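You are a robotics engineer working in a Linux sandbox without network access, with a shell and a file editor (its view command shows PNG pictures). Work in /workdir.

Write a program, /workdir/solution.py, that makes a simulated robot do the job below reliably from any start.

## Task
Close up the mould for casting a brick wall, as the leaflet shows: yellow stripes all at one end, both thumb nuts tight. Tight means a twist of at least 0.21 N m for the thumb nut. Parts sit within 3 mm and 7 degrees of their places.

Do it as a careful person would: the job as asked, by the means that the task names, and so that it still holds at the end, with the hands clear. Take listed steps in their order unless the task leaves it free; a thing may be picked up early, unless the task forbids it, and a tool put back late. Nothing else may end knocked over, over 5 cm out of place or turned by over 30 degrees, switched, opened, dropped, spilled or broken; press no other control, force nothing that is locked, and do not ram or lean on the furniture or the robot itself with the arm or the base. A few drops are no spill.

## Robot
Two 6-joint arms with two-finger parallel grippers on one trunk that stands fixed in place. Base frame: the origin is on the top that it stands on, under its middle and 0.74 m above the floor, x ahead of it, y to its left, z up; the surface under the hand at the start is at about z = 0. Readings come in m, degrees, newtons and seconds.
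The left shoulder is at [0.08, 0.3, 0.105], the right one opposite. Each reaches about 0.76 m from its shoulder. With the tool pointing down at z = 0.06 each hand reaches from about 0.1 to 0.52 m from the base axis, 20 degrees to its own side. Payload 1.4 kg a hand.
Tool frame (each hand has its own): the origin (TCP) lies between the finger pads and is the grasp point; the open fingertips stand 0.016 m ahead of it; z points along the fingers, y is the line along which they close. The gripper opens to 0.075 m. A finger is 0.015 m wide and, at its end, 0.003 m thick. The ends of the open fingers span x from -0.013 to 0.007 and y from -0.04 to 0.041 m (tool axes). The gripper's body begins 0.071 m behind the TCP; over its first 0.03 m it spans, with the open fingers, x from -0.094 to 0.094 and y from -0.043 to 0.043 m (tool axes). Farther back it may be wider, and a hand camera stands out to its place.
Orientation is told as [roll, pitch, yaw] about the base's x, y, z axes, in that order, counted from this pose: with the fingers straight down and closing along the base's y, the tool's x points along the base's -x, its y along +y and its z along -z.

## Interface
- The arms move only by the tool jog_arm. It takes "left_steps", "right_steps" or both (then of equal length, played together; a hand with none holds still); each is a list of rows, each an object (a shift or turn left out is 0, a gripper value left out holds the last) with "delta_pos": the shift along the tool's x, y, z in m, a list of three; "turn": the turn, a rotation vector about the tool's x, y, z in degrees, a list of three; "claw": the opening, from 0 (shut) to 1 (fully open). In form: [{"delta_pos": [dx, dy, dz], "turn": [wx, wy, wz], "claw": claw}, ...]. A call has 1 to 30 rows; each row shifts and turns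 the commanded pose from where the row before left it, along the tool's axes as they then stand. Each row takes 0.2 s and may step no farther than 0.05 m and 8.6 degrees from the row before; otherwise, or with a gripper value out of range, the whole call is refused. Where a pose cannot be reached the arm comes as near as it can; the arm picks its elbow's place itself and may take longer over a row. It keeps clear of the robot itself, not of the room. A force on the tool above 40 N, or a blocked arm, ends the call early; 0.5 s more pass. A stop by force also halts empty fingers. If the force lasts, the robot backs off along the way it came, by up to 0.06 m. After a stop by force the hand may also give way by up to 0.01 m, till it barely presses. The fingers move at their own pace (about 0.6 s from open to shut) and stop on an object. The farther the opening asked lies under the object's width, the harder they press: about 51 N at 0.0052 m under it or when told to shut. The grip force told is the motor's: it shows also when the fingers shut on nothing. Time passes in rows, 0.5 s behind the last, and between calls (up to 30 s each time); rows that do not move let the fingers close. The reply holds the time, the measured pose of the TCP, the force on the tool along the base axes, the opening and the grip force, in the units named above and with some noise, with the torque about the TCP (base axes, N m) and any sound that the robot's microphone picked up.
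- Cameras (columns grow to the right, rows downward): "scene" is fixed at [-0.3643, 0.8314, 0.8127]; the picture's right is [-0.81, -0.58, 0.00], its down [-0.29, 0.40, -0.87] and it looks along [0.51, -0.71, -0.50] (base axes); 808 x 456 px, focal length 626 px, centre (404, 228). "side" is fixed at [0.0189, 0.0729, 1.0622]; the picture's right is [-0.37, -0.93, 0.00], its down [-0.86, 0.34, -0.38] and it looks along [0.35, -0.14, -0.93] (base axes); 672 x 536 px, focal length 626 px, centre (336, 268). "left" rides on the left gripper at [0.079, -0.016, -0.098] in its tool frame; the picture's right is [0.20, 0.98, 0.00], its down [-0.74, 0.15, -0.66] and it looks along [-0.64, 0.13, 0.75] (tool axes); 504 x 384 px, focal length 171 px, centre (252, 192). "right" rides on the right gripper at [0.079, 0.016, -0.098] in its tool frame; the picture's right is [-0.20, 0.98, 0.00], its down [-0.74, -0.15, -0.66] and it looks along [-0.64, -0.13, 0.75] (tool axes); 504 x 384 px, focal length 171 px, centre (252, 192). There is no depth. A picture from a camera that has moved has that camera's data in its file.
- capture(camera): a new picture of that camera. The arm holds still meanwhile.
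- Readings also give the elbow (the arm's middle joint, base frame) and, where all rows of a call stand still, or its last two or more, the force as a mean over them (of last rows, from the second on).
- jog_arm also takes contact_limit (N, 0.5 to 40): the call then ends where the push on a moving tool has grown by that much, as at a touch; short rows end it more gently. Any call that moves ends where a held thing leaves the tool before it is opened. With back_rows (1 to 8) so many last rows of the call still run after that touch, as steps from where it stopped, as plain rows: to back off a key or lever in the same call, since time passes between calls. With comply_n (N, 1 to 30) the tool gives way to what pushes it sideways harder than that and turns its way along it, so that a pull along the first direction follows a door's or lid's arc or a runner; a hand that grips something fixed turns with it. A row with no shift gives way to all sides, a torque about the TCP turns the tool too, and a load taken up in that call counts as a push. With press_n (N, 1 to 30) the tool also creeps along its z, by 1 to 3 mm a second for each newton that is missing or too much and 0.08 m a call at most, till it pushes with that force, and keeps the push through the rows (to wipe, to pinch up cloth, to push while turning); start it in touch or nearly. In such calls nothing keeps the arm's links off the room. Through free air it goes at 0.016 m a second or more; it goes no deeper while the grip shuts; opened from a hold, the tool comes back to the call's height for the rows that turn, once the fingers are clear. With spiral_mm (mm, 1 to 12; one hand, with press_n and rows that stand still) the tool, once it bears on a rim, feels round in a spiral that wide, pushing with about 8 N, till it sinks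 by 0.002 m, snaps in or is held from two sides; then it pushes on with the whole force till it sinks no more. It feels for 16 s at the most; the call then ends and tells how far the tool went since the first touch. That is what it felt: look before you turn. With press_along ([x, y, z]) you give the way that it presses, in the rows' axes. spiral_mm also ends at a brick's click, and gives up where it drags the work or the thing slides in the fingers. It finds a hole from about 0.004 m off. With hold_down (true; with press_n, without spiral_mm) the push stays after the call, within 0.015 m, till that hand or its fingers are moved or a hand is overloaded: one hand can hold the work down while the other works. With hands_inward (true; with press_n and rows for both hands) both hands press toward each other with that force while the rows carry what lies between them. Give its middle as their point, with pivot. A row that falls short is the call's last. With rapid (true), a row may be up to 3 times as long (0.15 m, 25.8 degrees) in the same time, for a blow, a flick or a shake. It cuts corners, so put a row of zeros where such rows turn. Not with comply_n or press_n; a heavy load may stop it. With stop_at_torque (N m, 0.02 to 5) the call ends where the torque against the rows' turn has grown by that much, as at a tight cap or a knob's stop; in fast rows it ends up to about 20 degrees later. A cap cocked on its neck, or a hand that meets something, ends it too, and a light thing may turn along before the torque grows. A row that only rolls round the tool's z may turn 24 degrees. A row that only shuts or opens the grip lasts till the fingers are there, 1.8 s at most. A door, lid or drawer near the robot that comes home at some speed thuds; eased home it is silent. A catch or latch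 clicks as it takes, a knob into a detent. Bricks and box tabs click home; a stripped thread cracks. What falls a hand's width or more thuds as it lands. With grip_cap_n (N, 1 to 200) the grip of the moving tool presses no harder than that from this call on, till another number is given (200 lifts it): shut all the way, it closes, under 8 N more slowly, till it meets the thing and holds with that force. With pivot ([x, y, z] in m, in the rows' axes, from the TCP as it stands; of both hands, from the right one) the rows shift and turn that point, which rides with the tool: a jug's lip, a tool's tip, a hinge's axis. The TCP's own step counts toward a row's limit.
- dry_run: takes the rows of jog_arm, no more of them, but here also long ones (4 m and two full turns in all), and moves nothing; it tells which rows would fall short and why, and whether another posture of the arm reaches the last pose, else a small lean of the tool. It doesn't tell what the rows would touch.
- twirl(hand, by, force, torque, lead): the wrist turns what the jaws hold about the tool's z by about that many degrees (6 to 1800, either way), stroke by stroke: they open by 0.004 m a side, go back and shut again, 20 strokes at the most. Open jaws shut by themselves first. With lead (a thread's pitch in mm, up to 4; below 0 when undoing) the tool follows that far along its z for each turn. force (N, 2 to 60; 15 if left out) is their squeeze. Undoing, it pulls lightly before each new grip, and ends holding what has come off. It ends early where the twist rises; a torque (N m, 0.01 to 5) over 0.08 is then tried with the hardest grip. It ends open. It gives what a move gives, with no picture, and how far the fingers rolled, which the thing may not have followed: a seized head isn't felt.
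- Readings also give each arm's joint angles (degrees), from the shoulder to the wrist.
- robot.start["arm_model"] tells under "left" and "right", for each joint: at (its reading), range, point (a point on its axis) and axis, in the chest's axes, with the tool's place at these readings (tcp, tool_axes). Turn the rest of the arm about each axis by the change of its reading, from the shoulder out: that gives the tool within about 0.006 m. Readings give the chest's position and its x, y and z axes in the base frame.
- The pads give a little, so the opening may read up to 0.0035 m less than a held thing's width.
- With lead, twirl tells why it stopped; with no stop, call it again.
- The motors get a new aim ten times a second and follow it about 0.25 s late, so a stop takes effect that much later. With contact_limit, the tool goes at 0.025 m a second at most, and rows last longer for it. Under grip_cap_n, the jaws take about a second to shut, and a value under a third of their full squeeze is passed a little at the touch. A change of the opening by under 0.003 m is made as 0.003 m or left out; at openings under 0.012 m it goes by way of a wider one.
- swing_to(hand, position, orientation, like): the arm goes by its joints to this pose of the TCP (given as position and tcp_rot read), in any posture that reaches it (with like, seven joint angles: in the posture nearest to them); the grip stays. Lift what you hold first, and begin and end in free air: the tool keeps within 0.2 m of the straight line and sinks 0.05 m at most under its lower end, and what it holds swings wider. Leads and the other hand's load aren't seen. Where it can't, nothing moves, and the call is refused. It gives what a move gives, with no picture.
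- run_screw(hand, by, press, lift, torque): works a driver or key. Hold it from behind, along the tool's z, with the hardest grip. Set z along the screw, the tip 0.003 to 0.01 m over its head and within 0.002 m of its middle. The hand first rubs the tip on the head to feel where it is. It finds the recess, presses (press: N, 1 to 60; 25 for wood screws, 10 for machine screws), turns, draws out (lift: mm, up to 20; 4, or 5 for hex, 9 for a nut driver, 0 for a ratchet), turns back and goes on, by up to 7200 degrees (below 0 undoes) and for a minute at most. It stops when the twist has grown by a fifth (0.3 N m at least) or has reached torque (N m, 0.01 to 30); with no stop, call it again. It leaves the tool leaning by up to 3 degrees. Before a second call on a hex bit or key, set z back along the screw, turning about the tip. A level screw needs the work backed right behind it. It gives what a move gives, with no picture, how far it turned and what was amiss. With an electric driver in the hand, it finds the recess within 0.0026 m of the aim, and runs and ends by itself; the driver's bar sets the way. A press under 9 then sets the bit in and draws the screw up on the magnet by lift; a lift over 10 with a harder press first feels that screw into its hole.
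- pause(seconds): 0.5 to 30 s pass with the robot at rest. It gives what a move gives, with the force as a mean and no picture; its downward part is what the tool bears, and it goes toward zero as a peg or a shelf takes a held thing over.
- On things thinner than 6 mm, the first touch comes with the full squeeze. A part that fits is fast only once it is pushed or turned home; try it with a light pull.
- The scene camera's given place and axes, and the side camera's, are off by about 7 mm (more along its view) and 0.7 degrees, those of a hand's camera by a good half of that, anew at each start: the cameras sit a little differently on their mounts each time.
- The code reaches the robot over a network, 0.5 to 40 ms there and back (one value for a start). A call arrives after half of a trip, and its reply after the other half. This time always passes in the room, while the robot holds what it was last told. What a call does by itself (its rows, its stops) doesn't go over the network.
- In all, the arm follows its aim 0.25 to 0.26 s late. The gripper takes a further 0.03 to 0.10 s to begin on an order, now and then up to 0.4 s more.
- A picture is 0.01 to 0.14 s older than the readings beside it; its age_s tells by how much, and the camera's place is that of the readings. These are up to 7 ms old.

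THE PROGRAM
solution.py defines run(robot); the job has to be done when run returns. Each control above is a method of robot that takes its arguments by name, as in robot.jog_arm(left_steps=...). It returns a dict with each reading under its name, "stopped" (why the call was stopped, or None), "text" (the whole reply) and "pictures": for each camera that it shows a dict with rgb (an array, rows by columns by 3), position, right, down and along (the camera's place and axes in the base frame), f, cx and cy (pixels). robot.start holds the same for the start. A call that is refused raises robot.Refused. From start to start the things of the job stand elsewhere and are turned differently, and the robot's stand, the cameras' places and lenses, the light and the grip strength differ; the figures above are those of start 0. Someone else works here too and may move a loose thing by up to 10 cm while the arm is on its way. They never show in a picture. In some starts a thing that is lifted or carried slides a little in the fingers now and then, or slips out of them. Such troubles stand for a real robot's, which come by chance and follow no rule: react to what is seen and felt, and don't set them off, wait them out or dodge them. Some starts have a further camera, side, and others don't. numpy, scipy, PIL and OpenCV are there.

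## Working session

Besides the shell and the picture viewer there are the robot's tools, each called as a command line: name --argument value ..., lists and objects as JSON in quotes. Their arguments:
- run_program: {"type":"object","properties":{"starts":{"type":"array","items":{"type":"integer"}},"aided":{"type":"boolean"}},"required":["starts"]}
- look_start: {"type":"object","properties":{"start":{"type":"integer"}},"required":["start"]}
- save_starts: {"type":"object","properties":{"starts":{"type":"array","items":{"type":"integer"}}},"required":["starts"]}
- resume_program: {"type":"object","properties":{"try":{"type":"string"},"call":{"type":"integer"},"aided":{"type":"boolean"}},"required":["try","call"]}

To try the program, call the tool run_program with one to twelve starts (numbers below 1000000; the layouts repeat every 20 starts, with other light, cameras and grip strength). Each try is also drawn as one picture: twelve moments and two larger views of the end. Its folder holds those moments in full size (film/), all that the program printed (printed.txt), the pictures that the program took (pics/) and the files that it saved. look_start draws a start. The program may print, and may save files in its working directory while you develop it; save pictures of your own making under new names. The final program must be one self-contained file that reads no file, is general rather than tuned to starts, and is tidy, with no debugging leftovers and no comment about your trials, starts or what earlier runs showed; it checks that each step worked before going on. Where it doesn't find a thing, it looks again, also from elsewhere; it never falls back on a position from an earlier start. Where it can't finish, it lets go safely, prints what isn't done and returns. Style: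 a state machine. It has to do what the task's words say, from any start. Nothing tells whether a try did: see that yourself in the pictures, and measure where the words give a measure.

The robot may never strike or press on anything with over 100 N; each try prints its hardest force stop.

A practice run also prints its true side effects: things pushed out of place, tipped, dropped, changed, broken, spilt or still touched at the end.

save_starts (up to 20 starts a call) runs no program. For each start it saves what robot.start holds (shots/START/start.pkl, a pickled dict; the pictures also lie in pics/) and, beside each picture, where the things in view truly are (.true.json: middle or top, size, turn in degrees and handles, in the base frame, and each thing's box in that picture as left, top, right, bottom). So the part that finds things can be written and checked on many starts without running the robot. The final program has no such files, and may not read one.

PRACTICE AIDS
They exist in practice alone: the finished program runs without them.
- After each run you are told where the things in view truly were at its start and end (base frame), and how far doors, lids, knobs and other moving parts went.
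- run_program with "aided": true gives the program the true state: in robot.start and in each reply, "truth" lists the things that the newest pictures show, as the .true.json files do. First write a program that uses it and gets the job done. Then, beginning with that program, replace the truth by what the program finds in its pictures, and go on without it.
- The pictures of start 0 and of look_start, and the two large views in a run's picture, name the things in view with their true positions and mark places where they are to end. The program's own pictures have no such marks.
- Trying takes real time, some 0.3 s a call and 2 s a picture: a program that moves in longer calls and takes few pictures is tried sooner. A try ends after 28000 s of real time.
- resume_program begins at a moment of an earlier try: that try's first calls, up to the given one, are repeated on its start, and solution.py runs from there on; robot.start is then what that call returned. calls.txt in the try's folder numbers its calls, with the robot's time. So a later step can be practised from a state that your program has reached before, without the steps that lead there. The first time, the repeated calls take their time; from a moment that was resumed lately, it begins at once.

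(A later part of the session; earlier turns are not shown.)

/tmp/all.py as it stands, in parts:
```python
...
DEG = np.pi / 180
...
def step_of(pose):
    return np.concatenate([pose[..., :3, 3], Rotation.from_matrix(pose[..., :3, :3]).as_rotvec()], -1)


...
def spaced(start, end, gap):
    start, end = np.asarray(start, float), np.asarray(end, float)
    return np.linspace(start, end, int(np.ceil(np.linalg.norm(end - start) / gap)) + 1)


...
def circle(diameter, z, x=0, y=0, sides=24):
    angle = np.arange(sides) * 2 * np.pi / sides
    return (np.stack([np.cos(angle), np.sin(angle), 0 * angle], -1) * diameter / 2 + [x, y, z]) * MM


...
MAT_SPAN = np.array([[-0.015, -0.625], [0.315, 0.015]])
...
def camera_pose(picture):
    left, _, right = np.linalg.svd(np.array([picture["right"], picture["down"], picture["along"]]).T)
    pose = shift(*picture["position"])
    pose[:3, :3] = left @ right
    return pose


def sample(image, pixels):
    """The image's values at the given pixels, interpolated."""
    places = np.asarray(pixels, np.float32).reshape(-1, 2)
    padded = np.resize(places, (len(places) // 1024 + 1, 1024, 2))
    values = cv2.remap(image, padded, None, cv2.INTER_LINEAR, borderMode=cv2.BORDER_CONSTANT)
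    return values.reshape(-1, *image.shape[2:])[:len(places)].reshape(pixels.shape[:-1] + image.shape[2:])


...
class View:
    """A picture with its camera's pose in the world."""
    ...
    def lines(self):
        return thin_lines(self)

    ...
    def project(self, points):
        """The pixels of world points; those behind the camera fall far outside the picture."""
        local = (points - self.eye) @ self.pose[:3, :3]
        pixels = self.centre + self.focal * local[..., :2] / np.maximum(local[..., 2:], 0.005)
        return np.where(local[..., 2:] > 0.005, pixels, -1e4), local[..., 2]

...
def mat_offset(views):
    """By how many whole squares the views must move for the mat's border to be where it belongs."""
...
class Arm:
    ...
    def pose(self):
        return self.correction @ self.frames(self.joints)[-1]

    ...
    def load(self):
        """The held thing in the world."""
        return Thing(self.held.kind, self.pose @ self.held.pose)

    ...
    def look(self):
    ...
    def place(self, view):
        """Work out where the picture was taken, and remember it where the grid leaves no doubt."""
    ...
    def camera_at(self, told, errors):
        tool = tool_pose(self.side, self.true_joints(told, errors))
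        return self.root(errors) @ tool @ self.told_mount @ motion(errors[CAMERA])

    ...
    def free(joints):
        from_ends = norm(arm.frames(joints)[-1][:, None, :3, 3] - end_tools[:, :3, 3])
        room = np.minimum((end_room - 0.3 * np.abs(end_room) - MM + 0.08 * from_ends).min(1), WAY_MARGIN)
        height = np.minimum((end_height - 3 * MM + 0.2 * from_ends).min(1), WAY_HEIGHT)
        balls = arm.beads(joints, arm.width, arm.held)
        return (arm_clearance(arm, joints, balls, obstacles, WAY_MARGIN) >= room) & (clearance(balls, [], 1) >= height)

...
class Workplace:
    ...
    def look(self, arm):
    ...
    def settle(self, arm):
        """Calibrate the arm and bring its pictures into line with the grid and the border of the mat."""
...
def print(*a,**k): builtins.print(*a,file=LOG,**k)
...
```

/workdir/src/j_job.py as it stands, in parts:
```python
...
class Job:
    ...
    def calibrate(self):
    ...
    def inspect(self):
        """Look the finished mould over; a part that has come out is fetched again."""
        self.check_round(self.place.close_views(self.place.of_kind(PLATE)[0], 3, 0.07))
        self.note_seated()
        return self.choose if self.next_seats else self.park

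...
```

View /workdir/runs/050_start283/film.png

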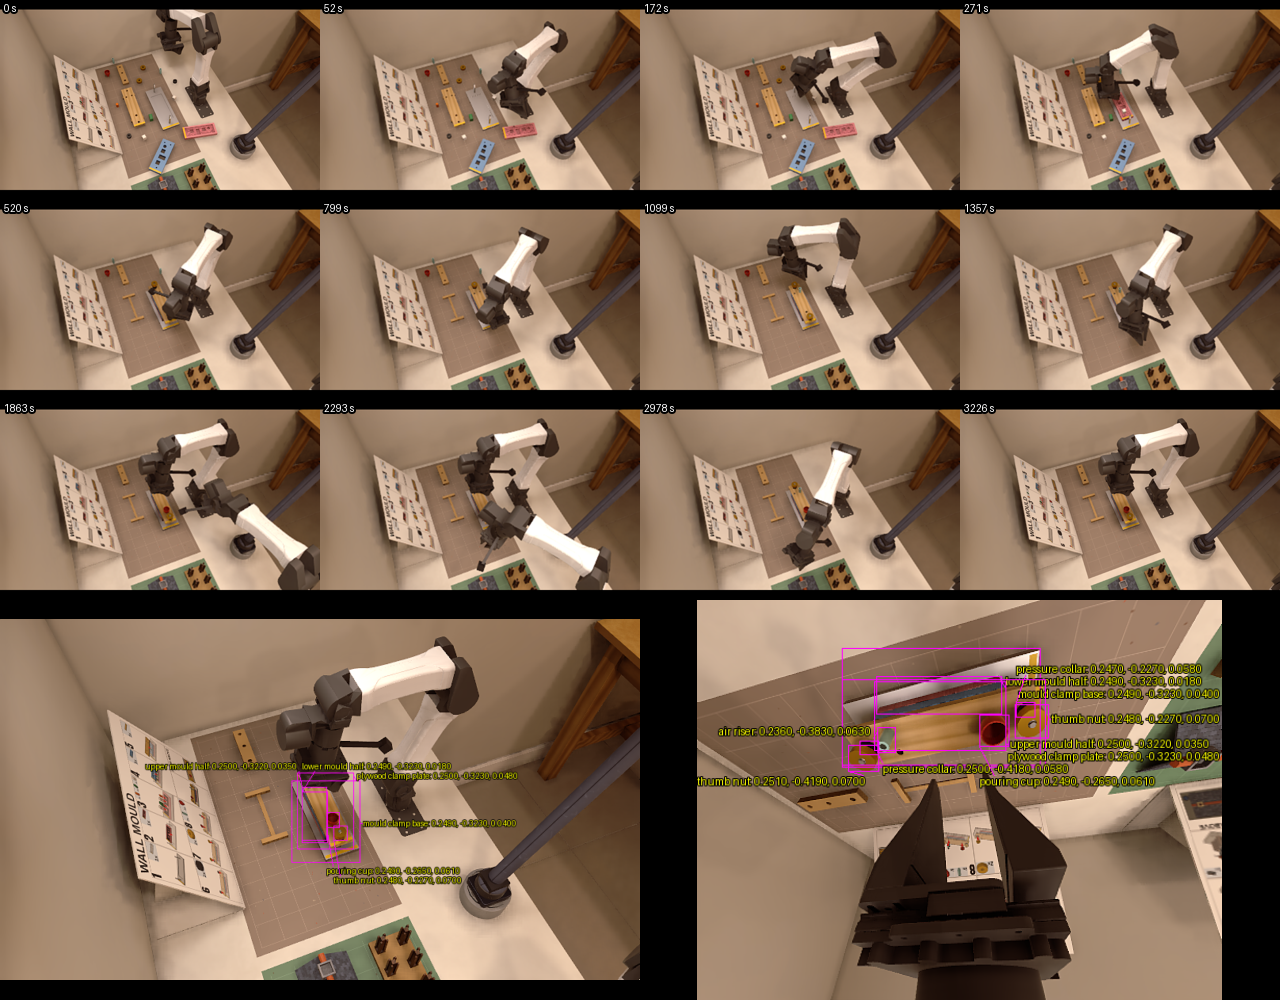

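```bash
cd /workdir && cat src/c_views.py; ls runs/050_start285 runs/050_start285/pics | head -50
```

```text
from b_shapes import *


# ---------------------------------------------------------------------------
# Pictures, and where they were taken from, as told by the grid on the mat.
# ---------------------------------------------------------------------------

def camera_pose(picture):
    left, _, right = np.linalg.svd(np.array([picture["right"], picture["down"], picture["along"]]).T)
    pose = shift(*picture["position"])
    pose[:3, :3] = left @ right
    return pose


def sample(image, pixels):
    """The image's values at the given pixels, interpolated."""
    places = np.asarray(pixels, np.float32).reshape(-1, 2)
    padded = np.resize(places, (len(places) // 1024 + 1, 1024, 2))
    values = cv2.remap(image, padded, None, cv2.INTER_LINEAR, borderMode=cv2.BORDER_CONSTANT)
    return values.reshape(-1, *image.shape[2:])[:len(places)].reshape(pixels.shape[:-1] + image.shape[2:])


def soft_weight(error, scale):
    return 1 / (1 + (error / scale) ** 2) ** 2


class View:
    """A picture with its camera's pose in the world."""

    def __init__(self, picture, pose):
        self.rgb = np.uint8(np.round(picture["rgb"]))
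        self.focal = picture["f"]
        self.centre = np.array([picture["cx"], picture["cy"]]) - 0.5
        self.pose = pose
        self.free = np.zeros(self.rgb.shape[:2], np.uint8)
        self.free[3:-3, 3:-3] = 1
        self.robot = np.zeros_like(self.free)
        self.hand = None
        self.mat_colour = None

    @property
    @lru_cache(2)
    def logs(self):
        return np.log(cv2.GaussianBlur(self.rgb.astype(np.float32), (0, 0), 0.8) + 10)

    @cached_property
    def lines(self):
        return thin_lines(self)

    @property
    @lru_cache(7)
    def gradient(self):
        """The change of each colour along the picture's two axes."""
        smooth = cv2.GaussianBlur(self.rgb.astype(np.float32), (0, 0), 0.6)
        return [cv2.Scharr(smooth, -1, dx, 1 - dx, scale=1 / 32) for dx in (1, 0)]

    @property
    @lru_cache(7)
    def grain(self):
        """Edge directions as doubled angles, of a length that tells how clear the edge is."""
        gx, gy = self.gradient
        doubled = np.dstack([(gx * gx - gy * gy).sum(-1), 2 * (gx * gy).sum(-1)])
        return cv2.GaussianBlur(doubled / (norm(doubled)[..., None] + 20), (0, 0), 0.7)

    @cached_property
    def tints(self):
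        """Redness, blueness, lightness and lightness over the surroundings, in thousandths and against the mat's."""
        red, green, blue = np.moveaxis(self.logs - self.mat_colour, -1, 0)
        light = (red + green + blue) / 3
        around = cv2.medianBlur(np.uint8(np.clip(light * 80 + 160, 0, 255)), 51) / 80 - 2
        return np.int16(np.dstack([red - green, blue - green, light, light - around]) * 1000)

    @property
    def eye(self):
        return self.pose[:3, 3]

    def project(self, points):
        """The pixels of world points; those behind the camera fall far outside the picture."""
        local = (points - self.eye) @ self.pose[:3, :3]
        pixels = self.centre + self.focal * local[..., :2] / np.maximum(local[..., 2:], 0.005)
        return np.where(local[..., 2:] > 0.005, pixels, -1e4), local[..., 2]

    def rays(self, pixels):
        """The directions of pixels in the camera's frame."""
        return np.c_[(pixels - self.centre) / self.focal, np.ones(len(pixels))]

    def shows(self, pixels):
        return sample(self.free, pixels) == 1

    def outline(self, points):
        """The convex outline of points in the picture, in sixteenths of a pixel."""
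        pixels, depth = self.project(points)
        return cv2.convexHull(np.int32(pixels[depth > 0.005] * 16)) if (depth > 0.005).sum() > 2 else None

    def paint(self, mask, points, value=0, margin=2):
        outline = self.outline(points)
        if outline is not None:
            cv2.fillConvexPoly(mask, outline, value, shift=4)
            cv2.polylines(mask, [outline], True, value, 2 * margin, shift=4)

    def add_hand(self, mount, opening, margin):
        """Mark the pixels that the camera's own hand covers with a 2."""
        self.hand = inverse(mount), hand_screens(opening)
        mask = np.ones_like(self.free)
        for screen in self.hand[1]:
            self.paint(mask, carry(self.pose @ self.hand[0], screen.corners), 2, margin)
        self.free *= mask

    def add_robot(self, balls):
        """Mark the pixels that balls on the robot's body may cover, and rule out those that they surely do."""
        directions = unit(cube_of_shifts(1, 3))
        for ball in balls[norm(balls[:, :3] - self.eye) > balls[:, 3] + 0.03]:
            self.paint(self.robot, ball[:3] + directions * ball[3], 1)
            if ball[2] > 0.08:
                self.paint(self.free, ball[:3] + directions * ball[3] * 0.75)

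    def slopes(self, points, normals):
        """How far each point's pixel moves along its normal as the point moves in the world."""
        local = (points - self.eye) @ self.pose[:3, :3]
        slope = np.c_[normals, -(normals * local[:, :2]).sum(1) / local[:, 2]] * (self.focal / local[:, 2:])
        return slope @ self.pose[:3, :3].T


def thin_lines(view):
    """Points on thin light lines over a plain brownish ground, with the lines' directions."""
    grey = np.log(cv2.GaussianBlur(view.rgb.astype(np.float32) @ np.float32([0.35, 0.45, 0.2]) + 8, (0, 0), 0.9))
    same, first, second = np.float32([[0, 1, 0], [-0.5, 0, 0.5], [1, -2, 1]])
    xx, yy, xy = (cv2.sepFilter2D(grey, -1, *kernels) for kernels in ((second, same), (same, second), (first, first)))
    bend = np.hypot((xx - yy) / 2, xy) - (xx + yy) / 2
    doubled = cv2.GaussianBlur(np.dstack([yy - xx, -2 * xy]) * np.clip(bend, 0, 0.03)[..., None], (0, 0), 2.5)
    crest = (bend > 0.005) & (bend < 0.12) & (view.free == 1)
    angle = np.arctan2(doubled[crest][:, 1], doubled[crest][:, 0]) / 2
    points, normals = np.argwhere(crest)[:, ::-1], np.c_[np.cos(angle), np.sin(angle)]
    tangents = normals @ [[0, 1], [-1, 0]]

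    strip = np.arange(-3, 4)[:, None, None] * normals + np.arange(-4.5, 5, 1.5)[:, None, None, None] * tangents
    profiles = sample(grey, points + strip)
    before, here, after = profiles.mean(0)[2:5]
    bend = 2 * here - before - after
    to_crest = (after - before) / 2 / np.maximum(bend, 1e-6)
    rise = profiles[:, 3] - np.maximum(profiles[:, 0], profiles[:, 6])
    keep = (bend > 0.006) & (np.abs(to_crest[:, None] * normals).max(1) < 0.55)
    keep &= np.minimum(rise[:3].mean(0), rise[4:].mean(0)) > np.maximum(0.01, 0.5 * rise.mean(0))
    points, normals = (points + to_crest[:, None] * normals)[keep], normals[keep]

    one, other = (sample(cv2.blur(view.logs, (3, 3)), points + side * normals) for side in (-3.5, 3.5))
    tint = (one + other)[:, ::2] / 2 - (one + other)[:, 1:2] / 2
    plain = (np.abs(one - other).max(1) < 0.13) & (one.mean(1) > 3.9) & (tint[:, 0] > 0) & (tint @ [1, -1] < 0.85)
    plain &= cKDTree(points).query_ball_point(points, 6, return_length=True) >= 6
    if plain.any():
        commonest = cKDTree(tint[plain]).query_ball_point(tint, 0.03, return_length=True).argmax()
        ground = one[commonest] if view.mat_colour is None else view.mat_colour
        shade = np.clip(ground[1] - one[:, 1], 0, 0.4)
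        plain &= norm(tint - ground[::2] + ground[1]) < 0.09 + 0.35 * shade
    return points[plain], tangents[keep][plain]


def square_up(view):
    """Correct a rough camera pose to the one from which the lines look most like an even, square grid."""
    points, tangents = view.lines
    downward = np.flatnonzero(unit(view.rays(points)) @ view.pose[2, :3] < -0.4)
    downward = downward[::len(downward) // 400 + 1]
    rays, tangents = view.rays(points[downward]), tangents[downward]
    heights, trials = view.eye[2] + np.arange(-0.03, 0.03, 0.002), []
    for tilt in square_of_shifts(8 * DEG, DEG):
        pose = motion(np.r_[0, 0, 0, tilt]) @ view.pose
        down, along = rays @ pose[:3, :3].T, tangents @ pose[:3, :2].T
        spots = down[:, :2] @ [1, 1j] / -down[:, 2]
        headings = np.exp(1j * np.angle(along[:, :2] @ [1, 1j] + spots * along[:, 2]))
        yaw = np.angle(np.sum(headings ** 4)) / 4
        spots, doubled = spots * np.exp(-1j * yaw), np.real((headings * np.exp(-1j * yaw)) ** 2)
        waves = np.array([np.exp(2j * np.pi * np.outer(heights, places) / GRID).sum(1)
                          for places in (spots.real[doubled < -0.9], spots.imag[doubled > 0.9])])
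        evenness = np.abs(waves).sum(0) * soft_weight(heights - view.eye[2], 0.12) * soft_weight(norm(tilt), 40 * DEG)
        best = evenness.argmax()
        pose, in_square = turn(2, -yaw) @ pose, -np.angle(waves[:, best]) * GRID / (2 * np.pi)
        pose[:3, 3] = *view.eye[:2] + wrap(in_square - view.eye[:2], GRID), heights[best]
        trials.append((evenness[best], pose))
    view.pose = max(trials, key=lambda trial: trial[0])[1]


def fit_to_grid(view, doubt, span, scales):
    """Refine the camera's pose, which is known to within doubt. True if the grid alone fixes it."""
    points, tangents = view.lines
    rays, index = view.rays(points), np.arange(len(points))
    normals = np.c_[-tangents[:, 1], tangents[:, 0]]
    total = np.zeros(6)
    for scale in scales:
        down = rays @ view.pose[:3, :3].T
        down[:, 2] = np.minimum(down[:, 2], -1e-3)
        spots = view.eye - down * (view.eye[2] / down[:, 2:])
        heading = tangents @ view.pose[:3, :2].T
        heading = np.abs(unit(heading - down * (heading[:, 2:] / down[:, 2:])))
        across = heading[:, :2].argmin(1)
        usable = (down[:, 2] < -0.1) & (heading[index, across] < 0.25)
        usable &= ((spots[:, :2] > span[0] - 0.01) & (spots[:, :2] < span[1] + 0.01)).all(1)
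        spots[index, across] = np.round(spots[index, across] / GRID) * GRID
        error = ((view.project(spots)[0] - points) * normals).sum(1)
        slope = view.slopes(spots, normals)
        slope = -np.c_[slope, np.cross(spots - view.eye, slope)]
        weighted = slope.T * usable * soft_weight(error, scale) / 0.6 ** 2
        knowledge = weighted @ slope
        step = np.linalg.solve(knowledge + np.diag(doubt ** -2), -weighted @ error - total / doubt ** 2)
        total += step
        view.pose = about(view.eye, motion(step)) @ view.pose
    close = usable & (np.abs(error) < 0.6)
    if close.sum() > 100:
        view.mat_colour = np.median(sample(view.logs, (points + 3 * normals)[close]), 0)
    spread = np.sqrt(np.diag(np.linalg.inv(knowledge + np.eye(6))))
    return close.sum() > max(250, 0.8 * usable.sum()) and spread[:3].max() < 1.3 * MM


def mat_offset(views):
    """By how many whole squares the views must move for the mat's border to be where it belongs."""
    (x0, y0), (x1, y1) = MAT_SPAN
    corners = np.array([[x0, y0, 0], [x1, y0, 0], [x1, y1, 0], [x0, y1, 0]])
    border, outward = [], []
    for a, b in zip(corners, np.roll(corners, -1, 0)):
        border.append(spaced(a, b, 0.005))
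        outward.append(np.tile(np.cross(unit(b - a), UP) * 0.008, (len(border[-1]), 1)))
    offsets = np.array(list(itertools.product(range(-5, 6), range(-10, 11), [0]))) * GRID
    border, outward = np.vstack(border) - offsets[:, None], np.vstack(outward)
    steps = []
    for view in views:
        inner, outer = view.project(border - outward)[0], view.project(border + outward)[0]
        step = sample(view.logs, outer) - sample(view.logs, inner)
        step = np.clip(step.mean(-1), -0.2, 0.3) * (np.ptp(step, axis=-1) < 0.25)
        steps.append(step * (view.shows(inner) & view.shows(outer) & (norm(outer - inner) > 3)))
    return offsets[np.sum(steps, (0, 2)).argmax()]
runs/050_start285:
calls.txt
film
film.png
pics
printed.txt
solution.py

runs/050_start285/pics:
000_left.json
000_left.png
000_right.json
000_right.png
000_scene.json
000_scene.png
000_side.json
000_side.png
007_right.json
007_right.png
008_right.json
008_right.png
011_right.json
011_right.png
012_right.json
012_right.png
013_right.json
013_right.png
014_right.json
014_right.png
016_right.json
016_right.png
017_right.json
017_right.png
018_right.json
018_right.png
019_right.json
019_right.png
022_right.json
022_right.png
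023_right.json
023_right.png
024_right.json
024_right.png
025_right.json
025_right.png
027_right.json
027_right.png
028_right.json
028_right.png
029_right.json
```

```bash
cd /workdir && cat src/d_arm.py | sed -n 1,135p; cat runs/050_start285/calls.txt | head -30 | cut -c1-100; cat mont.py; grep -n "WORK_SPAN\|MAT_SPAN" src/b_shapes.py
```

```text
from c_views import *


# ---------------------------------------------------------------------------
# One arm: moving it, and learning from its pictures where it truly is.
# ---------------------------------------------------------------------------

class Trouble(Exception):
    """A step went wrong; the state machine decides what to try next."""


class Dropped(Trouble):
    """The load has left the fingers."""


# What is learnt about an arm, and how large each error is likely to be.
FOOT, FOOT_TILT, ZEROS, SAG, CAMERA = slice(0, 3), slice(3, 5), slice(5, 11), slice(11, 15), slice(15, 21)
ERROR_SIZES = np.r_[0.03, 0.03, 0.004, np.array([0.4, 1.2, 1, 0.7, 0.7, 2.5, 2, 2.5, 0.05, 0.05, 0.2, 0.2]) * DEG,
                    0.004, 0.003, 0.005, [0.4 * DEG] * 3]
USUAL_SAG = np.array([0.04, 0.0, 0.4, 1.15]) * DEG
USUAL_GRAIN = 1.0
CAMERA_DOUBT = np.r_[[0.7 * MM] * 3, [0.2 * DEG] * 3]


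def gravity_torques(side, joints):
    """What the arm's own weight puts on its second to fifth joint."""
    frames = link_frames(side, joints)
    at = [frame[..., :3, 3] for frame in frames]
    ahead = frames[-1][..., :3, 2]
    weights = [(12.8, (at[1] + at[2]) / 2), (9.8, (at[2] + at[3]) / 2), (4.4, at[4]),
               (3.9, at[4] + 0.02 * ahead), (5.9, at[4] + 0.09 * ahead)]
    return np.stack([sum(weight * (np.cross(UP, centre - at[joint]) * frames[joint][..., :3, axis]).sum(-1)
                         for weight, centre in weights[joint - 1:])
                     for joint, axis in ((1, 1), (2, 1), (3, 1), (4, 0))], -1)


def eased(count):
    """Shares of a way, for rows that start and end gently."""
    ramp = np.minimum(np.minimum(np.arange(1, count + 1), np.arange(count, 0, -1)) - 0.4, 2.0)
    return np.cumsum(ramp) / ramp.sum()


class Arm:
    def __init__(self, robot, side):
        self.robot, self.side, self.reply = robot, side, robot.start
        self.aim = self.reading
        self.claw = min(self.width / FULL_OPENING, 1.0)
        self.lens = robot.start["pictures"][side]
        self.told_mount = inverse(self.reading) @ camera_pose(self.lens)
        self.stand = np.eye(4)
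        self.errors = np.zeros(len(ERROR_SIZES))
        self.sightings = []
        self.calibrated = False
        self.mat_colour = None
        self.shots = 0
        self.correction = np.eye(4)
        self.held = None

    @property
    def reading(self):
        return read_pose(self.reply, self.side)

    @property
    def width(self):
        return self.reply[self.side + "_grip_width"]

    @property
    def force(self):
        return np.array(self.reply.get(self.side + "_mean force", self.reply[self.side + "_force"]))

    @property
    def torque(self):
        return np.array(self.reply[self.side + "_wrist_torque"])

    @property
    def fell_short(self):
        return "out of reach" in self.reply["text"]

    @property
    def joints(self):
        return self.true_joints(joints_for(self.side, self.reading), self.errors)

    @property
    def pose(self):
        return self.correction @ self.frames(self.joints)[-1]

    @property
    def load(self):
        """The held thing in the world."""
        return Thing(self.held.kind, self.pose @ self.held.pose)

    @property
    def mount(self):
        return self.told_mount @ motion(self.errors[CAMERA])

    @property
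    def shoulder(self):
        return carry(self.root(self.errors), [SHOULDER[self.side]])[0]

    def root(self, errors):
        return self.stand @ about(SHOULDER[self.side] * [1, 1, 0], motion(np.r_[errors[FOOT], errors[FOOT_TILT], 0]))

    def true_joints(self, joints, errors):
        joints = joints + errors[ZEROS]
        joints[..., 1:5] += (USUAL_SAG + errors[SAG]) * gravity_torques(self.side, joints)
        return joints

    def told_joints(self, joints):
        return 2 * joints - self.true_joints(joints - self.errors[ZEROS], self.errors) - self.errors[ZEROS]

    def frames(self, joints):
        root = self.root(self.errors)
        return [root @ frame for frame in link_frames(self.side, joints)]

    def joints_at(self, pose):
        return joints_for(self.side, inverse(self.root(self.errors)) @ pose)

    def room(self, joints):
        return joint_room(joints - self.errors[ZEROS])

    def told_pose(self, pose):
        joints = self.joints_at(inverse(self.correction) @ pose)
        if self.room(joints).min() < -1 * DEG:
            raise Trouble(f"the {self.side} arm cannot reach that far")
        return tool_pose(self.side, self.told_joints(joints))

    def beads(self, joints, opening, load=None):
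        """Balls that fill the arm, and the load (a thing in the tool's frame) if there is one."""
        frames, hand = self.frames(joints), hand_beads(self.side, opening)
        if load:
            hand = np.vstack([hand, moved_beads(load.pose, part_beads(load.kind))])
        return np.concatenate([moved_beads(frames[-1], hand)]
                              + [moved_beads(frames[link], balls) for link, balls in LINK_BEADS.items()], -2)

    def play(self, poses, opening=None, pressing=False, **options):
1 2.1 s jog_arm
2 3.7 s jog_arm
3 5.6 s jog_arm
4 7.1 s jog_arm
5 8.6 s jog_arm
6 8.6 s capture
7 8.6 s capture
8 11.0 s jog_arm
9 11.0 s capture
10 11.0 s capture
11 11.0 s capture
12 11.1 s capture
13 14.4 s jog_arm
14 14.4 s capture
15 14.4 s capture
16 14.4 s capture
17 14.4 s capture
18 16.8 s jog_arm
19 16.8 s capture
20 16.9 s capture
21 16.9 s capture
22 16.9 s capture
23 19.4 s jog_arm
24 19.4 s capture
25 19.4 s capture
26 19.4 s capture
27 19.5 s capture
28 21.3 s jog_arm
29 21.3 s capture
30 21.3 s capture
import sys,cv2,numpy as np,os
# mont.py out cols scale files...
out,cols,sc=sys.argv[1],int(sys.argv[2]),float(sys.argv[3])
ims=[]
for f in sys.argv[4:]:
    im=cv2.imread(f); im=cv2.resize(im,None,fx=sc,fy=sc,interpolation=cv2.INTER_AREA if sc<1 else cv2.INTER_CUBIC)
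    cv2.putText(im,os.path.basename(f)[:-4],(3,im.shape[0]-6),0,.5,(0,255,0),1); ims.append(im)
H=max(i.shape[0] for i in ims);W=max(i.shape[1] for i in ims)
ims=[cv2.copyMakeBorder(i,0,H-i.shape[0],0,W-i.shape[1],0) for i in ims]
while len(ims)%cols: ims.append(np.zeros_like(ims[0]))
cv2.imwrite(out,np.vstack([np.hstack(ims[i:i+cols]) for i in range(0,len(ims),cols)]))
300:MAT_SPAN = np.array([[-0.015, -0.625], [0.315, 0.015]])
301:WORK_SPAN = np.array([[-0.28, -0.65], [0.40, 0.08]])
```

```bash
cd /workdir && python3 - <<'E'
import cv2,glob,numpy as np
fs=sorted(glob.glob('runs/050_start285/pics/*_right.png'))
print(len(fs),[f[-13:-10] for f in fs])
ims=[cv2.imread(f) for f in fs[1:7]]
cv2.imwrite('v/m285.png',np.vstack([np.hstack(ims[:3]),np.hstack(ims[3:])]))
E
```

```text
23 ['000', '007', '008', '011', '012', '013', '014', '016', '017', '018', '019', '022', '023', '024', '025', '027', '028', '029', '030', '032', '033', '034', '035']
```

View /workdir/v/m285.png

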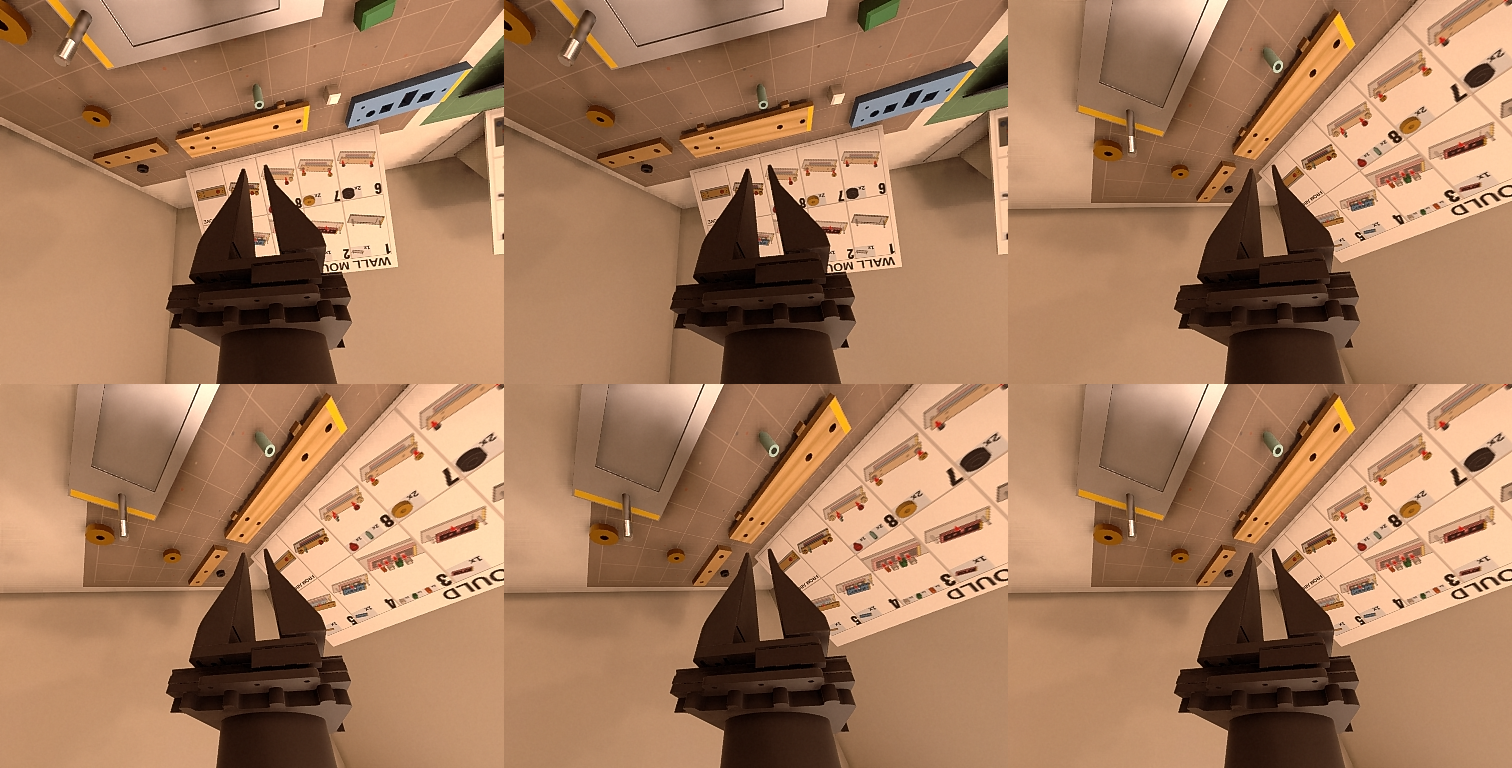

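```bash
cd /workdir && sed -n 135,242p src/d_arm.py; sed -n 1,40p dev/recal.py; sed -n 285,308p src/b_shapes.py; cat runs/050_start285/pics/007_right.json | head -c 600
```

```text
    def play(self, poses, opening=None, pressing=False, **options):
        """Send told poses as rows. Unless pressing, the next rows start from where the tool came to rest."""
        if opening is not None:
            self.claw = float(np.clip(opening / FULL_OPENING, 0, 1))
        for first in range(0, len(poses), 30):
            chain = np.array([self.aim, *poses[first:first + 30]])
            rows = [{"delta_pos": step[:3].tolist(), "turn": (step[3:] / DEG).tolist(), "claw": self.claw}
                    for step in step_of(inverse(chain[:-1]) @ chain[1:])]
            self.reply = self.robot.jog_arm(**{self.side + "_steps": rows}, **options)
            ended = self.reply["stopped"] or self.fell_short
            self.aim = chain[-1] if pressing and not ended else self.reading
            if self.held and self.width < self.held.width - 4 * MM:
                raise Dropped(f"the {self.held.kind.name} slipped out of the {self.side} hand")
            if ended:
                break
        return self.reply["stopped"]

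    def follow(self, way):
        """Move through true joint angles, slowing down at each; false if the robot balks before the end."""
        self.correction = np.eye(4)
        calls = [[]]
        for start, end in zip(way, way[1:]):
            told = self.told_joints(np.linspace(start, end, 200))
            poses = tool_pose(self.side, told)
            steps = step_of(inverse(poses[:-1]) @ poses[1:])
            rows = np.r_[0, np.cumsum(np.maximum(norm(steps[:, :3]) / 0.035, norm(steps[:, 3:]) / (7.5 * DEG)))]
            legs = int(rows[-1] // 27) + 1
            for leg in range(legs):
                marks = (leg + eased(int(np.ceil(rows[-1] / legs)) + 2)) * rows[-1] / legs
                if len(calls[-1]) + len(marks) > 30:
                    calls.append([])
                stops = np.stack([np.interp(marks, rows, angle) for angle in told.T], -1)
                calls[-1] += list(tool_pose(self.side, stops))
        for poses in calls:
            if self.play(poses, pressing=poses is not calls[-1]):
                raise Trouble(f"the {self.side} arm was stopped on its way: {self.reply['stopped']}")
            if self.fell_short:
                return norm(self.joints - way[-1]) < 4 * DEG
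        return True

    def slide(self, pose, stride=0.012, **options):
        """Move in a straight line to a true pose."""
        end = self.told_pose(pose)
        step = step_of(inverse(self.aim) @ end)
        count = int(max(norm(step[:3]) / stride, norm(step[3:]) / (5 * DEG))) + 2
        return self.play(between(self.aim, end, eased(count)), **options)

    def set_fingers(self, opening, **options):
        return self.play([self.aim] * 3, opening, **options)

    def photograph(self):
        """A picture; from a grainy camera the mean of several."""
        shots = [self.robot.capture(camera=self.side)["pictures"][self.side] for _ in range(self.shots or 2)]
        frames = np.float32([shot["rgb"] for shot in shots])
        if not self.shots:
            difference = frames[0] - frames[1] * frames[0].mean() / frames[1].mean()
            grain = cv2.GaussianBlur(difference.mean(-1), (0, 0), 1).std()
            self.shots = int(np.clip(np.round((grain / USUAL_GRAIN) ** 2), 1, 4))
            print("grain", self.side, grain, self.shots)  # dbg
        return dict(shots[-1], rgb=frames.mean(0))

    def look(self):
        picture = self.photograph()
        told = joints_for(self.side, camera_pose(picture) @ inverse(self.told_mount))
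        view = View(picture, self.camera_at(told, self.errors))
        view.add_hand(self.mount, self.width, 2 if self.calibrated else 8)
        view.arm, view.told, view.mat_colour = self, told, self.mat_colour
        self.place(view)
        if self.calibrated:
            self.correction = view.pose @ inverse(self.camera_at(told, self.errors))
        return view

    def place(self, view):
        """Work out where the picture was taken, and remember it where the grid leaves no doubt."""
        view.pose = self.camera_at(view.told, self.errors)
        if len(view.lines[0]) < 40:
            return
        if self.calibrated:
            fixed = fit_to_grid(view, CAMERA_DOUBT, GRID_SPAN, (2, 1.5, 1, 0.7, 0.5, 0.4))
        else:
            square_up(view)
            fixed = fit_to_grid(view, 40 * CAMERA_DOUBT, ANY_SPAN, (3, 2, 1, 0.7, 0.5, 0.4, 0.4))
        if fixed and not self.held and len(self.sightings) < 40:
            self.sightings.append((view.told, view.pose))

    def camera_at(self, told, errors):
        tool = tool_pose(self.side, self.true_joints(told, errors))
        return self.root(errors) @ tool @ self.told_mount @ motion(errors[CAMERA])

    def calibrate(self):
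        """Fit the arm's errors to the camera poses that the grid gave; return each pose's misfit."""
        told, seen = map(np.array, zip(*self.sightings))

        def misfit(errors):
            model = self.camera_at(told, errors)
            gap = (model - seen)[:, :3, 3]
            gap[:, :2] = wrap(gap[:, :2], GRID)
            return np.c_[gap, step_of(model @ inverse(seen))[:, 3:]] / CAMERA_DOUBT

        for scale in (100, 30, 10, 5, 3, 3):
            error = misfit(self.errors)
            slope = np.stack([(misfit(self.errors + probe) - error).ravel() * 1e4
                              for probe in np.diag(ERROR_SIZES) * 1e-4], -1)
            weighted = slope.T * np.repeat(1 / (1 + np.mean(error ** 2, 1) / scale ** 2) ** 2, 6)
            step = np.linalg.solve(weighted @ slope + np.eye(len(self.errors)),
                                   -weighted @ error.ravel() - self.errors / ERROR_SIZES)
            self.errors = self.errors + step * ERROR_SIZES
        return np.sqrt(np.mean(misfit(self.errors) ** 2, 1))
from load import *
def replay(s):
    d=load(RUNS[s]); A=arms_of(d,s); f=f'/workdir/runs/{RUNS[s]}/recal.pkl'
    for v in d['V']:
        a=A[v.side]; v.arm=a; v.free[:]=0; v.free[3:-3,3:-3]=1; v.add_hand(a.mount,.015,3)
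    if not os.path.exists(f):
        for a in A.values():
            for k in range(2):
                a.sightings=[]
                for v in d['V']:
                    if v.arm is a: a.place(v)
                a.calibrate()
            c=np.median([v.mat_colour for v in d['V'] if v.arm is a and v.mat_colour is not None],0)
            for v in d['V']:
                if v.arm is a and v.mat_colour is None: v.mat_colour=c
        pickle.dump(([(v.pose,v.mat_colour) for v in d['V']],{h:a.errors for h,a in A.items()}),open(f,'wb'))
    P,E=pickle.load(open(f,'rb'))
    for v,(p,c) in zip(d['V'],P): v.pose,v.mat_colour=p,c
    for h in E: A[h].errors=E[h]
    d['A']=A; return d
def overlay(v,things,others=(),k=4,box=None,pad=12):
    P=[v.project(seen_edges(v,t,[*things,*others])[0])[0] for t in things]; Q=np.vstack(P)
    if box is None:
        c=v.project(carry(things[0].pose,things[0].kind.corners))[0]; box=np.r_[c.min(0)-pad,c.max(0)+pad]
    x0,y0,x1,y1=np.clip(box,0,[500,380,504,384]).astype(int)
    if k<0: k=-k/max(x1-x0,y1-y0,1)
    im=cv2.resize(v.rgb[y0:y1,x0:x1],None,fx=k,fy=k,interpolation=cv2.INTER_CUBIC)
    for q in (Q-[x0,y0]+.5)*k-.5:
        if 0<=q[0]<im.shape[1]-1 and 0<=q[1]<im.shape[0]-1: im[int(round(q[1])),int(round(q[0]))]=(0,255,255)
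    return im
        obstacles += [box([x - foot_width / 2, y - 0.104, 0], [x + foot_width / 2, y + 0.104, foot_height], stand),
                      column(x, y, 0, 0.14, 0.055, stand)]
    return obstacles


# What the robot itself keeps its hands out of, going by its own readings.
GUARDED_STAND = robot_stand(np.eye(4), 0.08, 0.055)
UPPER_ARM_BEADS = beads([0, 0, 0], [0, 0, UPPER_ARM], 0.042, 0.5)
UPPER_ARM_SHAPE = [column(-0.005, 0, -0.04, UPPER_ARM, 0.036)]


# The world's origin is the near left crossing of the grid on the brown work mat.
GRID = 0.05
GRID_SPAN = np.array([[0, -12], [6, 0]]) * GRID
ANY_SPAN = np.array([[-9, -9], [9, 9]])
MAT_SPAN = np.array([[-0.015, -0.625], [0.315, 0.015]])
WORK_SPAN = np.array([[-0.28, -0.65], [0.40, 0.08]])
LEAFLET_PLACE, LEAFLET_LEAN = shift(0.3, -0.3), turn(1, 29 * DEG)
ROOM = [box([-1, -0.9, -1], [1, -0.665, 1]),
        box([0.1, 0.065, 0], [0.3, 0.6, 0.055]),
        box([0, 0.07, 0], [0.11, 0.6, 0.085]),
        box([0, 0.07, 0], [0.03, 0.7, 0.3], shift(0.31) @ LEAFLET_LEAN)]
ANY_LEAFLET = box([0, -0.6, 0], [0.1, 0.0, 0.3], shift(0.26) @ LEAFLET_LEAN)
ANY_PART, ANY_LOOSE_PART = (box([-0.3, -0.7, 0], [0.45, 0.6, height]) for height in (0.082, 0.03))
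{"position": [0.2075, -0.2841, 0.2262], "right": [0.1805, 0.9796, 0.0888], "down": [0.3836, -0.1533, 0.9107], "along": [0.9057, -0.1303, -0.4034], "f": 170.6, "cx": 252.0, "cy": 192.0, "age_s": 0.021}
```

```bash
cd /workdir && cat > dev/tint.py <<'E'
import sys,glob,json,os
sys.path.insert(0,'/workdir/src')
from j_job import *
# mat tint and line counts for first looks of each run
seen=set()
for d in sorted(glob.glob('/workdir/runs/0[2-5]*_start*'),reverse=True):
    s=d.split('start')[1]
    if s in seen: continue
    for side in ('right','left'):
        fs=sorted(glob.glob(d+f'/pics/*_{side}.png'))[1:]
        if len(fs)<5: continue
        seen.add(s); out=[]
        for f in fs[:9:4]:
            p=json.load(open(f[:-3]+'json')); p['rgb']=cv2.imread(f)[...,::-1]
            v=View(p,camera_pose(p)); v.free[170:,170:350]=0
            pts=v.lines[0]
            if len(pts):
                c=np.median(sample(v.logs,pts+[3,3]),0); out.append((len(pts),c[0]-c[1],c[0]-c[2],c.mean()))
        o=np.median(out,0); print(s,side[0],'%d %.2f %.2f %.2f'%tuple(o),end=' | ')
    if len(seen)%2==0: print()
E
export OMP_NUM_THREADS=1 OPENBLAS_NUM_THREADS=1; python3 dev/tint.py | grep .
```

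```text
308 r 1270 0.21 0.41 4.71 | 308 l 967 0.21 0.38 4.83 | 304 r 1393 0.22 0.43 4.73 | 304 l 1121 0.24 0.44 4.86 | 
299 r 885 0.18 0.35 4.92 | 299 l 650 0.21 0.38 4.90 | 294 r 940 0.24 0.45 4.77 | 294 l 798 0.21 0.35 4.87 | 
289 r 864 0.24 0.42 4.84 | 289 l 963 0.26 0.44 4.88 | 286 r 1174 0.24 0.46 4.79 | 286 l 1341 0.24 0.45 4.84 | 
285 r 1497 0.33 0.62 4.73 | 285 l 258 0.17 0.36 4.93 | 283 r 1135 0.23 0.41 4.87 | 283 l 423 0.24 0.44 4.88 | 
269 r 1698 0.25 0.49 4.64 | 269 l 826 0.23 0.43 4.78 | 268 r 1205 0.22 0.41 4.72 | 268 l 1781 0.19 0.36 4.84 | 
264 r 1158 0.21 0.39 4.89 | 264 l 1069 0.22 0.40 4.88 | 277 r 1323 0.22 0.43 4.73 | 277 l 1146 0.12 0.23 4.90 | 
275 r 895 0.25 0.47 4.74 | 275 l 1210 0.22 0.44 4.76 | 273 r 941 0.19 0.38 4.84 | 273 l 880 0.23 0.40 4.81 | 
270 r 1295 0.24 0.43 4.79 | 270 l 1285 0.23 0.42 4.84 | 262 r 1351 0.19 0.36 4.70 | 262 l 639 0.24 0.42 4.87 | 
258 r 1007 0.23 0.45 4.74 | 258 l 934 0.26 0.48 4.81 | 252 r 1339 0.24 0.44 4.81 | 252 l 1093 0.23 0.44 4.77 | 
249 r 922 0.18 0.34 4.82 | 249 l 667 0.19 0.36 4.79 | 241 r 981 0.20 0.37 4.95 | 241 l 1160 0.22 0.39 4.85 | 
240 r 1176 0.22 0.42 4.98 | 240 l 1063 0.20 0.37 4.89 | 236 r 951 0.25 0.45 4.78 | 236 l 867 0.23 0.42 4.78 | 
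231 r 1252 0.27 0.51 4.64 | 231 l 931 0.24 0.44 4.85 | 227 r 900 0.22 0.41 4.80 | 227 l 1192 0.23 0.40 4.92 | 
209 r 1397 0.17 0.34 4.64 | 209 l 701 0.25 0.44 4.92 | 207 r 1332 0.23 0.43 4.79 | 207 l 1242 0.24 0.45 4.81 | 
211 r 954 0.20 0.36 4.78 | 211 l 988 0.24 0.41 4.90 | 206 r 1317 0.24 0.46 4.79 | 206 l 1566 0.21 0.39 4.90 | 
205 r 913 0.22 0.41 5.05 | 205 l 1055 0.20 0.36 4.91 | 203 r 1190 0.22 0.42 4.86 | 203 l 652 0.23 0.43 4.81 | 
202 r 1228 0.27 0.49 4.70 | 202 l 619 0.13 0.31 4.91 | 179 r 900 0.24 0.45 4.85 | 179 l 741 0.25 0.45 4.98 | 
178 r 876 0.20 0.41 4.81 | 178 l 989 0.23 0.44 4.94 | 177 r 950 0.24 0.44 4.88 | 177 l 1260 0.23 0.41 4.91 | 
176 r 1091 0.21 0.40 4.73 | 176 l 1153 0.24 0.44 4.83 | 173 r 1094 0.24 0.47 4.59 | 173 l 1124 0.25 0.46 4.89 | 
168 r 1064 0.16 0.34 4.79 | 168 l 1039 0.22 0.42 4.74 | 164 r 1405 0.25 0.46 4.75 | 164 l 959 0.23 0.44 4.76 | 
161 r 1198 0.25 0.48 4.56 | 161 l 691 0.26 0.48 4.84 | 155 r 1049 0.26 0.47 4.90 | 155 l 505 0.22 0.40 4.89 | 
153 r 934 0.19 0.38 4.92 | 153 l 918 0.19 0.35 4.88 | 142 r 1286 0.15 0.29 4.82 | 142 l 350 0.22 0.40 4.83 | 
140 r 1144 0.19 0.37 4.68 | 140 l 1451 0.20 0.39 5.00 | 135 r 1018 0.25 0.46 4.74 | 135 l 1167 0.25 0.44 4.82 | 
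134 r 938 0.22 0.40 4.82 | 134 l 1103 0.21 0.40 4.86 | 133 r 968 0.24 0.44 4.88 | 133 l 722 0.20 0.37 4.79 | 
132 r 1290 0.24 0.43 4.84 | 132 l 518 0.22 0.40 4.88 | 131 r 956 0.23 0.42 4.78 | 131 l 1786 0.25 0.47 4.84 | 
130 r 1273 0.29 0.52 4.66 | 130 l 1368 0.20 0.40 4.81 | 127 r 887 0.23 0.44 4.79 | 127 l 1252 0.22 0.40 5.08 | 
126 r 918 0.28 0.52 4.54 | 126 l 1186 0.21 0.39 4.76 | 129 r 941 0.25 0.46 4.76 | 129 l 1277 0.22 0.43 4.80 | 
128 r 1508 0.21 0.40 4.68 | 128 l 1603 0.22 0.41 4.83 | 125 r 866 0.21 0.39 4.93 | 125 l 1073 0.26 0.47 4.92 | 
123 r 1349 0.20 0.39 4.80 | 123 l 895 0.21 0.40 4.74 | 124 r 1136 0.27 0.50 4.66 | 124 l 1313 0.20 0.37 4.94 | 
122 r 1283 0.22 0.41 4.90 | 122 l 464 0.20 0.39 4.72 | 120 r 1114 0.20 0.37 4.88 | 120 l 1721 0.25 0.45 4.83 | 
101 r 1261 0.21 0.43 4.78 | 101 l 1353 0.20 0.38 4.85 | 
```

save_starts --starts '[285]'

```text
shots/285: start.pkl, pics/000_scene.true.json, pics/000_right.true.json, pics/000_left.true.json, pics/000_side.true.json
```

```bash
cd /workdir && cat > dev/r285.py <<'E'
import sys,glob,json,os,pickle,types
sys.path.insert(0,'/workdir/src')
from j_job import *
np.set_printoptions(suppress=True,linewidth=200,precision=1)
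def looks(d,side='right'):
    G=[]
    for f in sorted(glob.glob(d+f'/pics/*_{side}.png'))[1:]:
        p=json.load(open(f[:-3]+'json')); p['rgb']=np.float32(cv2.imread(f)[...,::-1]); p['n']=int(os.path.basename(f).split('_')[0])
        if G and p['n']==G[-1][-1]['n']+1: G[-1].append(p)
        else: G.append([p])
    return [dict(g[-1],rgb=np.mean([p['rgb'] for p in g],0)) for g in G]
if __name__=='__main__':
    start=pickle.load(open('/workdir/shots/285/start.pkl','rb'))
    robot=types.SimpleNamespace(start=start); place=Workplace(robot); arm=place.right
    arm.reply=dict(start,right_grip_width=.015)
    for p in looks('/workdir/runs/050_start285')[:6]:
        arm.photograph=lambda:p
        v=place.look(arm); print(p['n'],len(v.lines[0]),len(arm.sightings),step_of(v.pose@inverse(arm.camera_at(v.told,arm.errors*0)))[3:]/DEG,(v.eye-arm.camera_at(v.told,arm.errors*0)[:3,3])*1000,v.mat_colour)
        if arm.sightings: print(arm.calibrate(),arm.errors[:3]*1000,arm.errors[3:11]/DEG)
    views=place.views
    for view in views: view.pose=arm.camera_at(view.told,arm.errors)
    print(mat_offset(views))
    try: place.settle(arm)
    except Exception as e: print('EXC',e)
    print(len(arm.sightings))
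E
export OMP_NUM_THREADS=1 OPENBLAS_NUM_THREADS=1; python3 dev/r285.py
```

```text
8 1767 1 [ 1.5 -0.9 -1.9] [ 9.5 16.   4.7] [5.  4.7 4.4]
[0.] [ 9.8 11.2  1.4] [ 0.  -0.4 -0.2 -0.1 -0.2 -0.2 -0.5  2.1]
14 983 2 [ 1.6 -1.1 -1.6] [10.5 16.9  6.2] [5.1 4.8 4.5]
[0.2 0.2] [13.8 14.5  1. ] [ 0.  -0.6 -0.3 -0.2 -0.1 -0.  -0.8  1.9]
19 1493 3 [ 0.9 -0.4 -2.4] [ 9.9 14.   4.8] [5.  4.7 4.4]
[0.2 0.3 0.5] [14.2 14.1  0.7] [-0.1 -0.6 -0.3 -0.1 -0.1 -0.3 -0.8  2. ]
25 837 4 [ 1.5 -0.4 -2. ] [ 7.1 14.4  2.7] [5.2 4.8 4.6]
[0.3 0.4 0.7 0.5] [12.7 13.3 -0.5] [-0.  -0.6 -0.1  0.2  0.1 -0.9 -0.7  2.2]
30 1236 5 [ 1.5 -0.3 -2.3] [ 8.8 15.9  3.9] [5.1 4.8 4.5]
[0.3 0.5 0.7 0.6 0.3] [13.8 13.5 -1.3] [-0.1 -0.6 -0.2 -0.2  0.1 -0.6 -0.7  2.2]
35 1475 6 [ 1.7 -0.6 -1.7] [ 8.3 15.8  3.3] [5.1 4.8 4.5]
[0.3 0.5 0.7 0.6 0.3 0.3] [14.1 13.7 -1.5] [-0.  -0.6 -0.2 -0.2  0.2 -0.6 -0.7  2.1]
[-0.2 -0.5  0. ]
6
```

```bash
cd /workdir && cat > dev/r285b.py <<'E'
from r285 import *
import inspect, c_views
def setup(d,start):
    robot=types.SimpleNamespace(start=start); place=Workplace(robot); arm=place.right
    arm.reply=dict(start,right_grip_width=.015)
    for p in looks(d)[:6]:
        arm.photograph=lambda:p
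        v=place.look(arm)
        if arm.sightings: arm.calibrate()
    for view in place.views: view.pose=arm.camera_at(view.told,arm.errors)
    return place
if __name__=='__main__':
    place=setup('/workdir/runs/050_start285',pickle.load(open('/workdir/shots/285/start.pkl','rb')))
    src=inspect.getsource(mat_offset).replace('return offsets[np.sum(steps, (0, 2)).argmax()]','return offsets,np.sum(steps,(0,2))')
    exec(src); o,s=mat_offset(place.views)
    for i in np.argsort(-s)[:6]: print(o[i]*1000,s[i])
    print(s.reshape(11,21)[:3].round())
    (x0, y0), (x1, y1) = MAT_SPAN
    C=np.array([[x0, y0, 0], [x1, y0, 0], [x1, y1, 0], [x0, y1, 0]]); B=np.vstack([spaced(a,b,.005) for a,b in zip(C,np.roll(C,-1,0))])
    ims=[]
    for v in place.views:
        im=v.rgb[...,::-1].copy()
        for off,col in ((o[s.argmax()],(0,0,255)),(np.array([-.25,0,0]),(0,255,0))):
            for q in v.project(B-off)[0]:
                if abs(q).max()<1000: cv2.circle(im,tuple(np.int32(q)),1,col,-1)
        ims.append(im)
    cv2.imwrite('/workdir/v/m285b.png',np.vstack([np.hstack(ims[:3]),np.hstack(ims[3:])]))
E
export OMP_NUM_THREADS=1 OPENBLAS_NUM_THREADS=1; cd dev; python3 r285b.py
```

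```text
[-250. -500.    0.] 167.87491
[-250. -450.    0.] 163.28516
[-250. -400.    0.] 149.93333
[-250. -350.    0.] 144.06366
[-250.    0.    0.] 142.44986
[-250. -300.    0.] 131.95859
[[168. 163. 150. 144. 132. 115. 107.  94.  87.  58. 142.  62.  52.  43.  43.  45.  35.  44.  34.  35.  33.]
 [ 20.  12.   2.   0.  -6. -17. -17. -23. -26. -50.  23. -26. -29. -38. -26. -15. -16.  -1.  -2.   7.   8.]
 [ -1.   1.  -4.   7.   9.   7.  11.   9.   8.  -8.  54.  22.  14.   2.   2.   6.  -7.   3.  -1.   1.   1.]]
```

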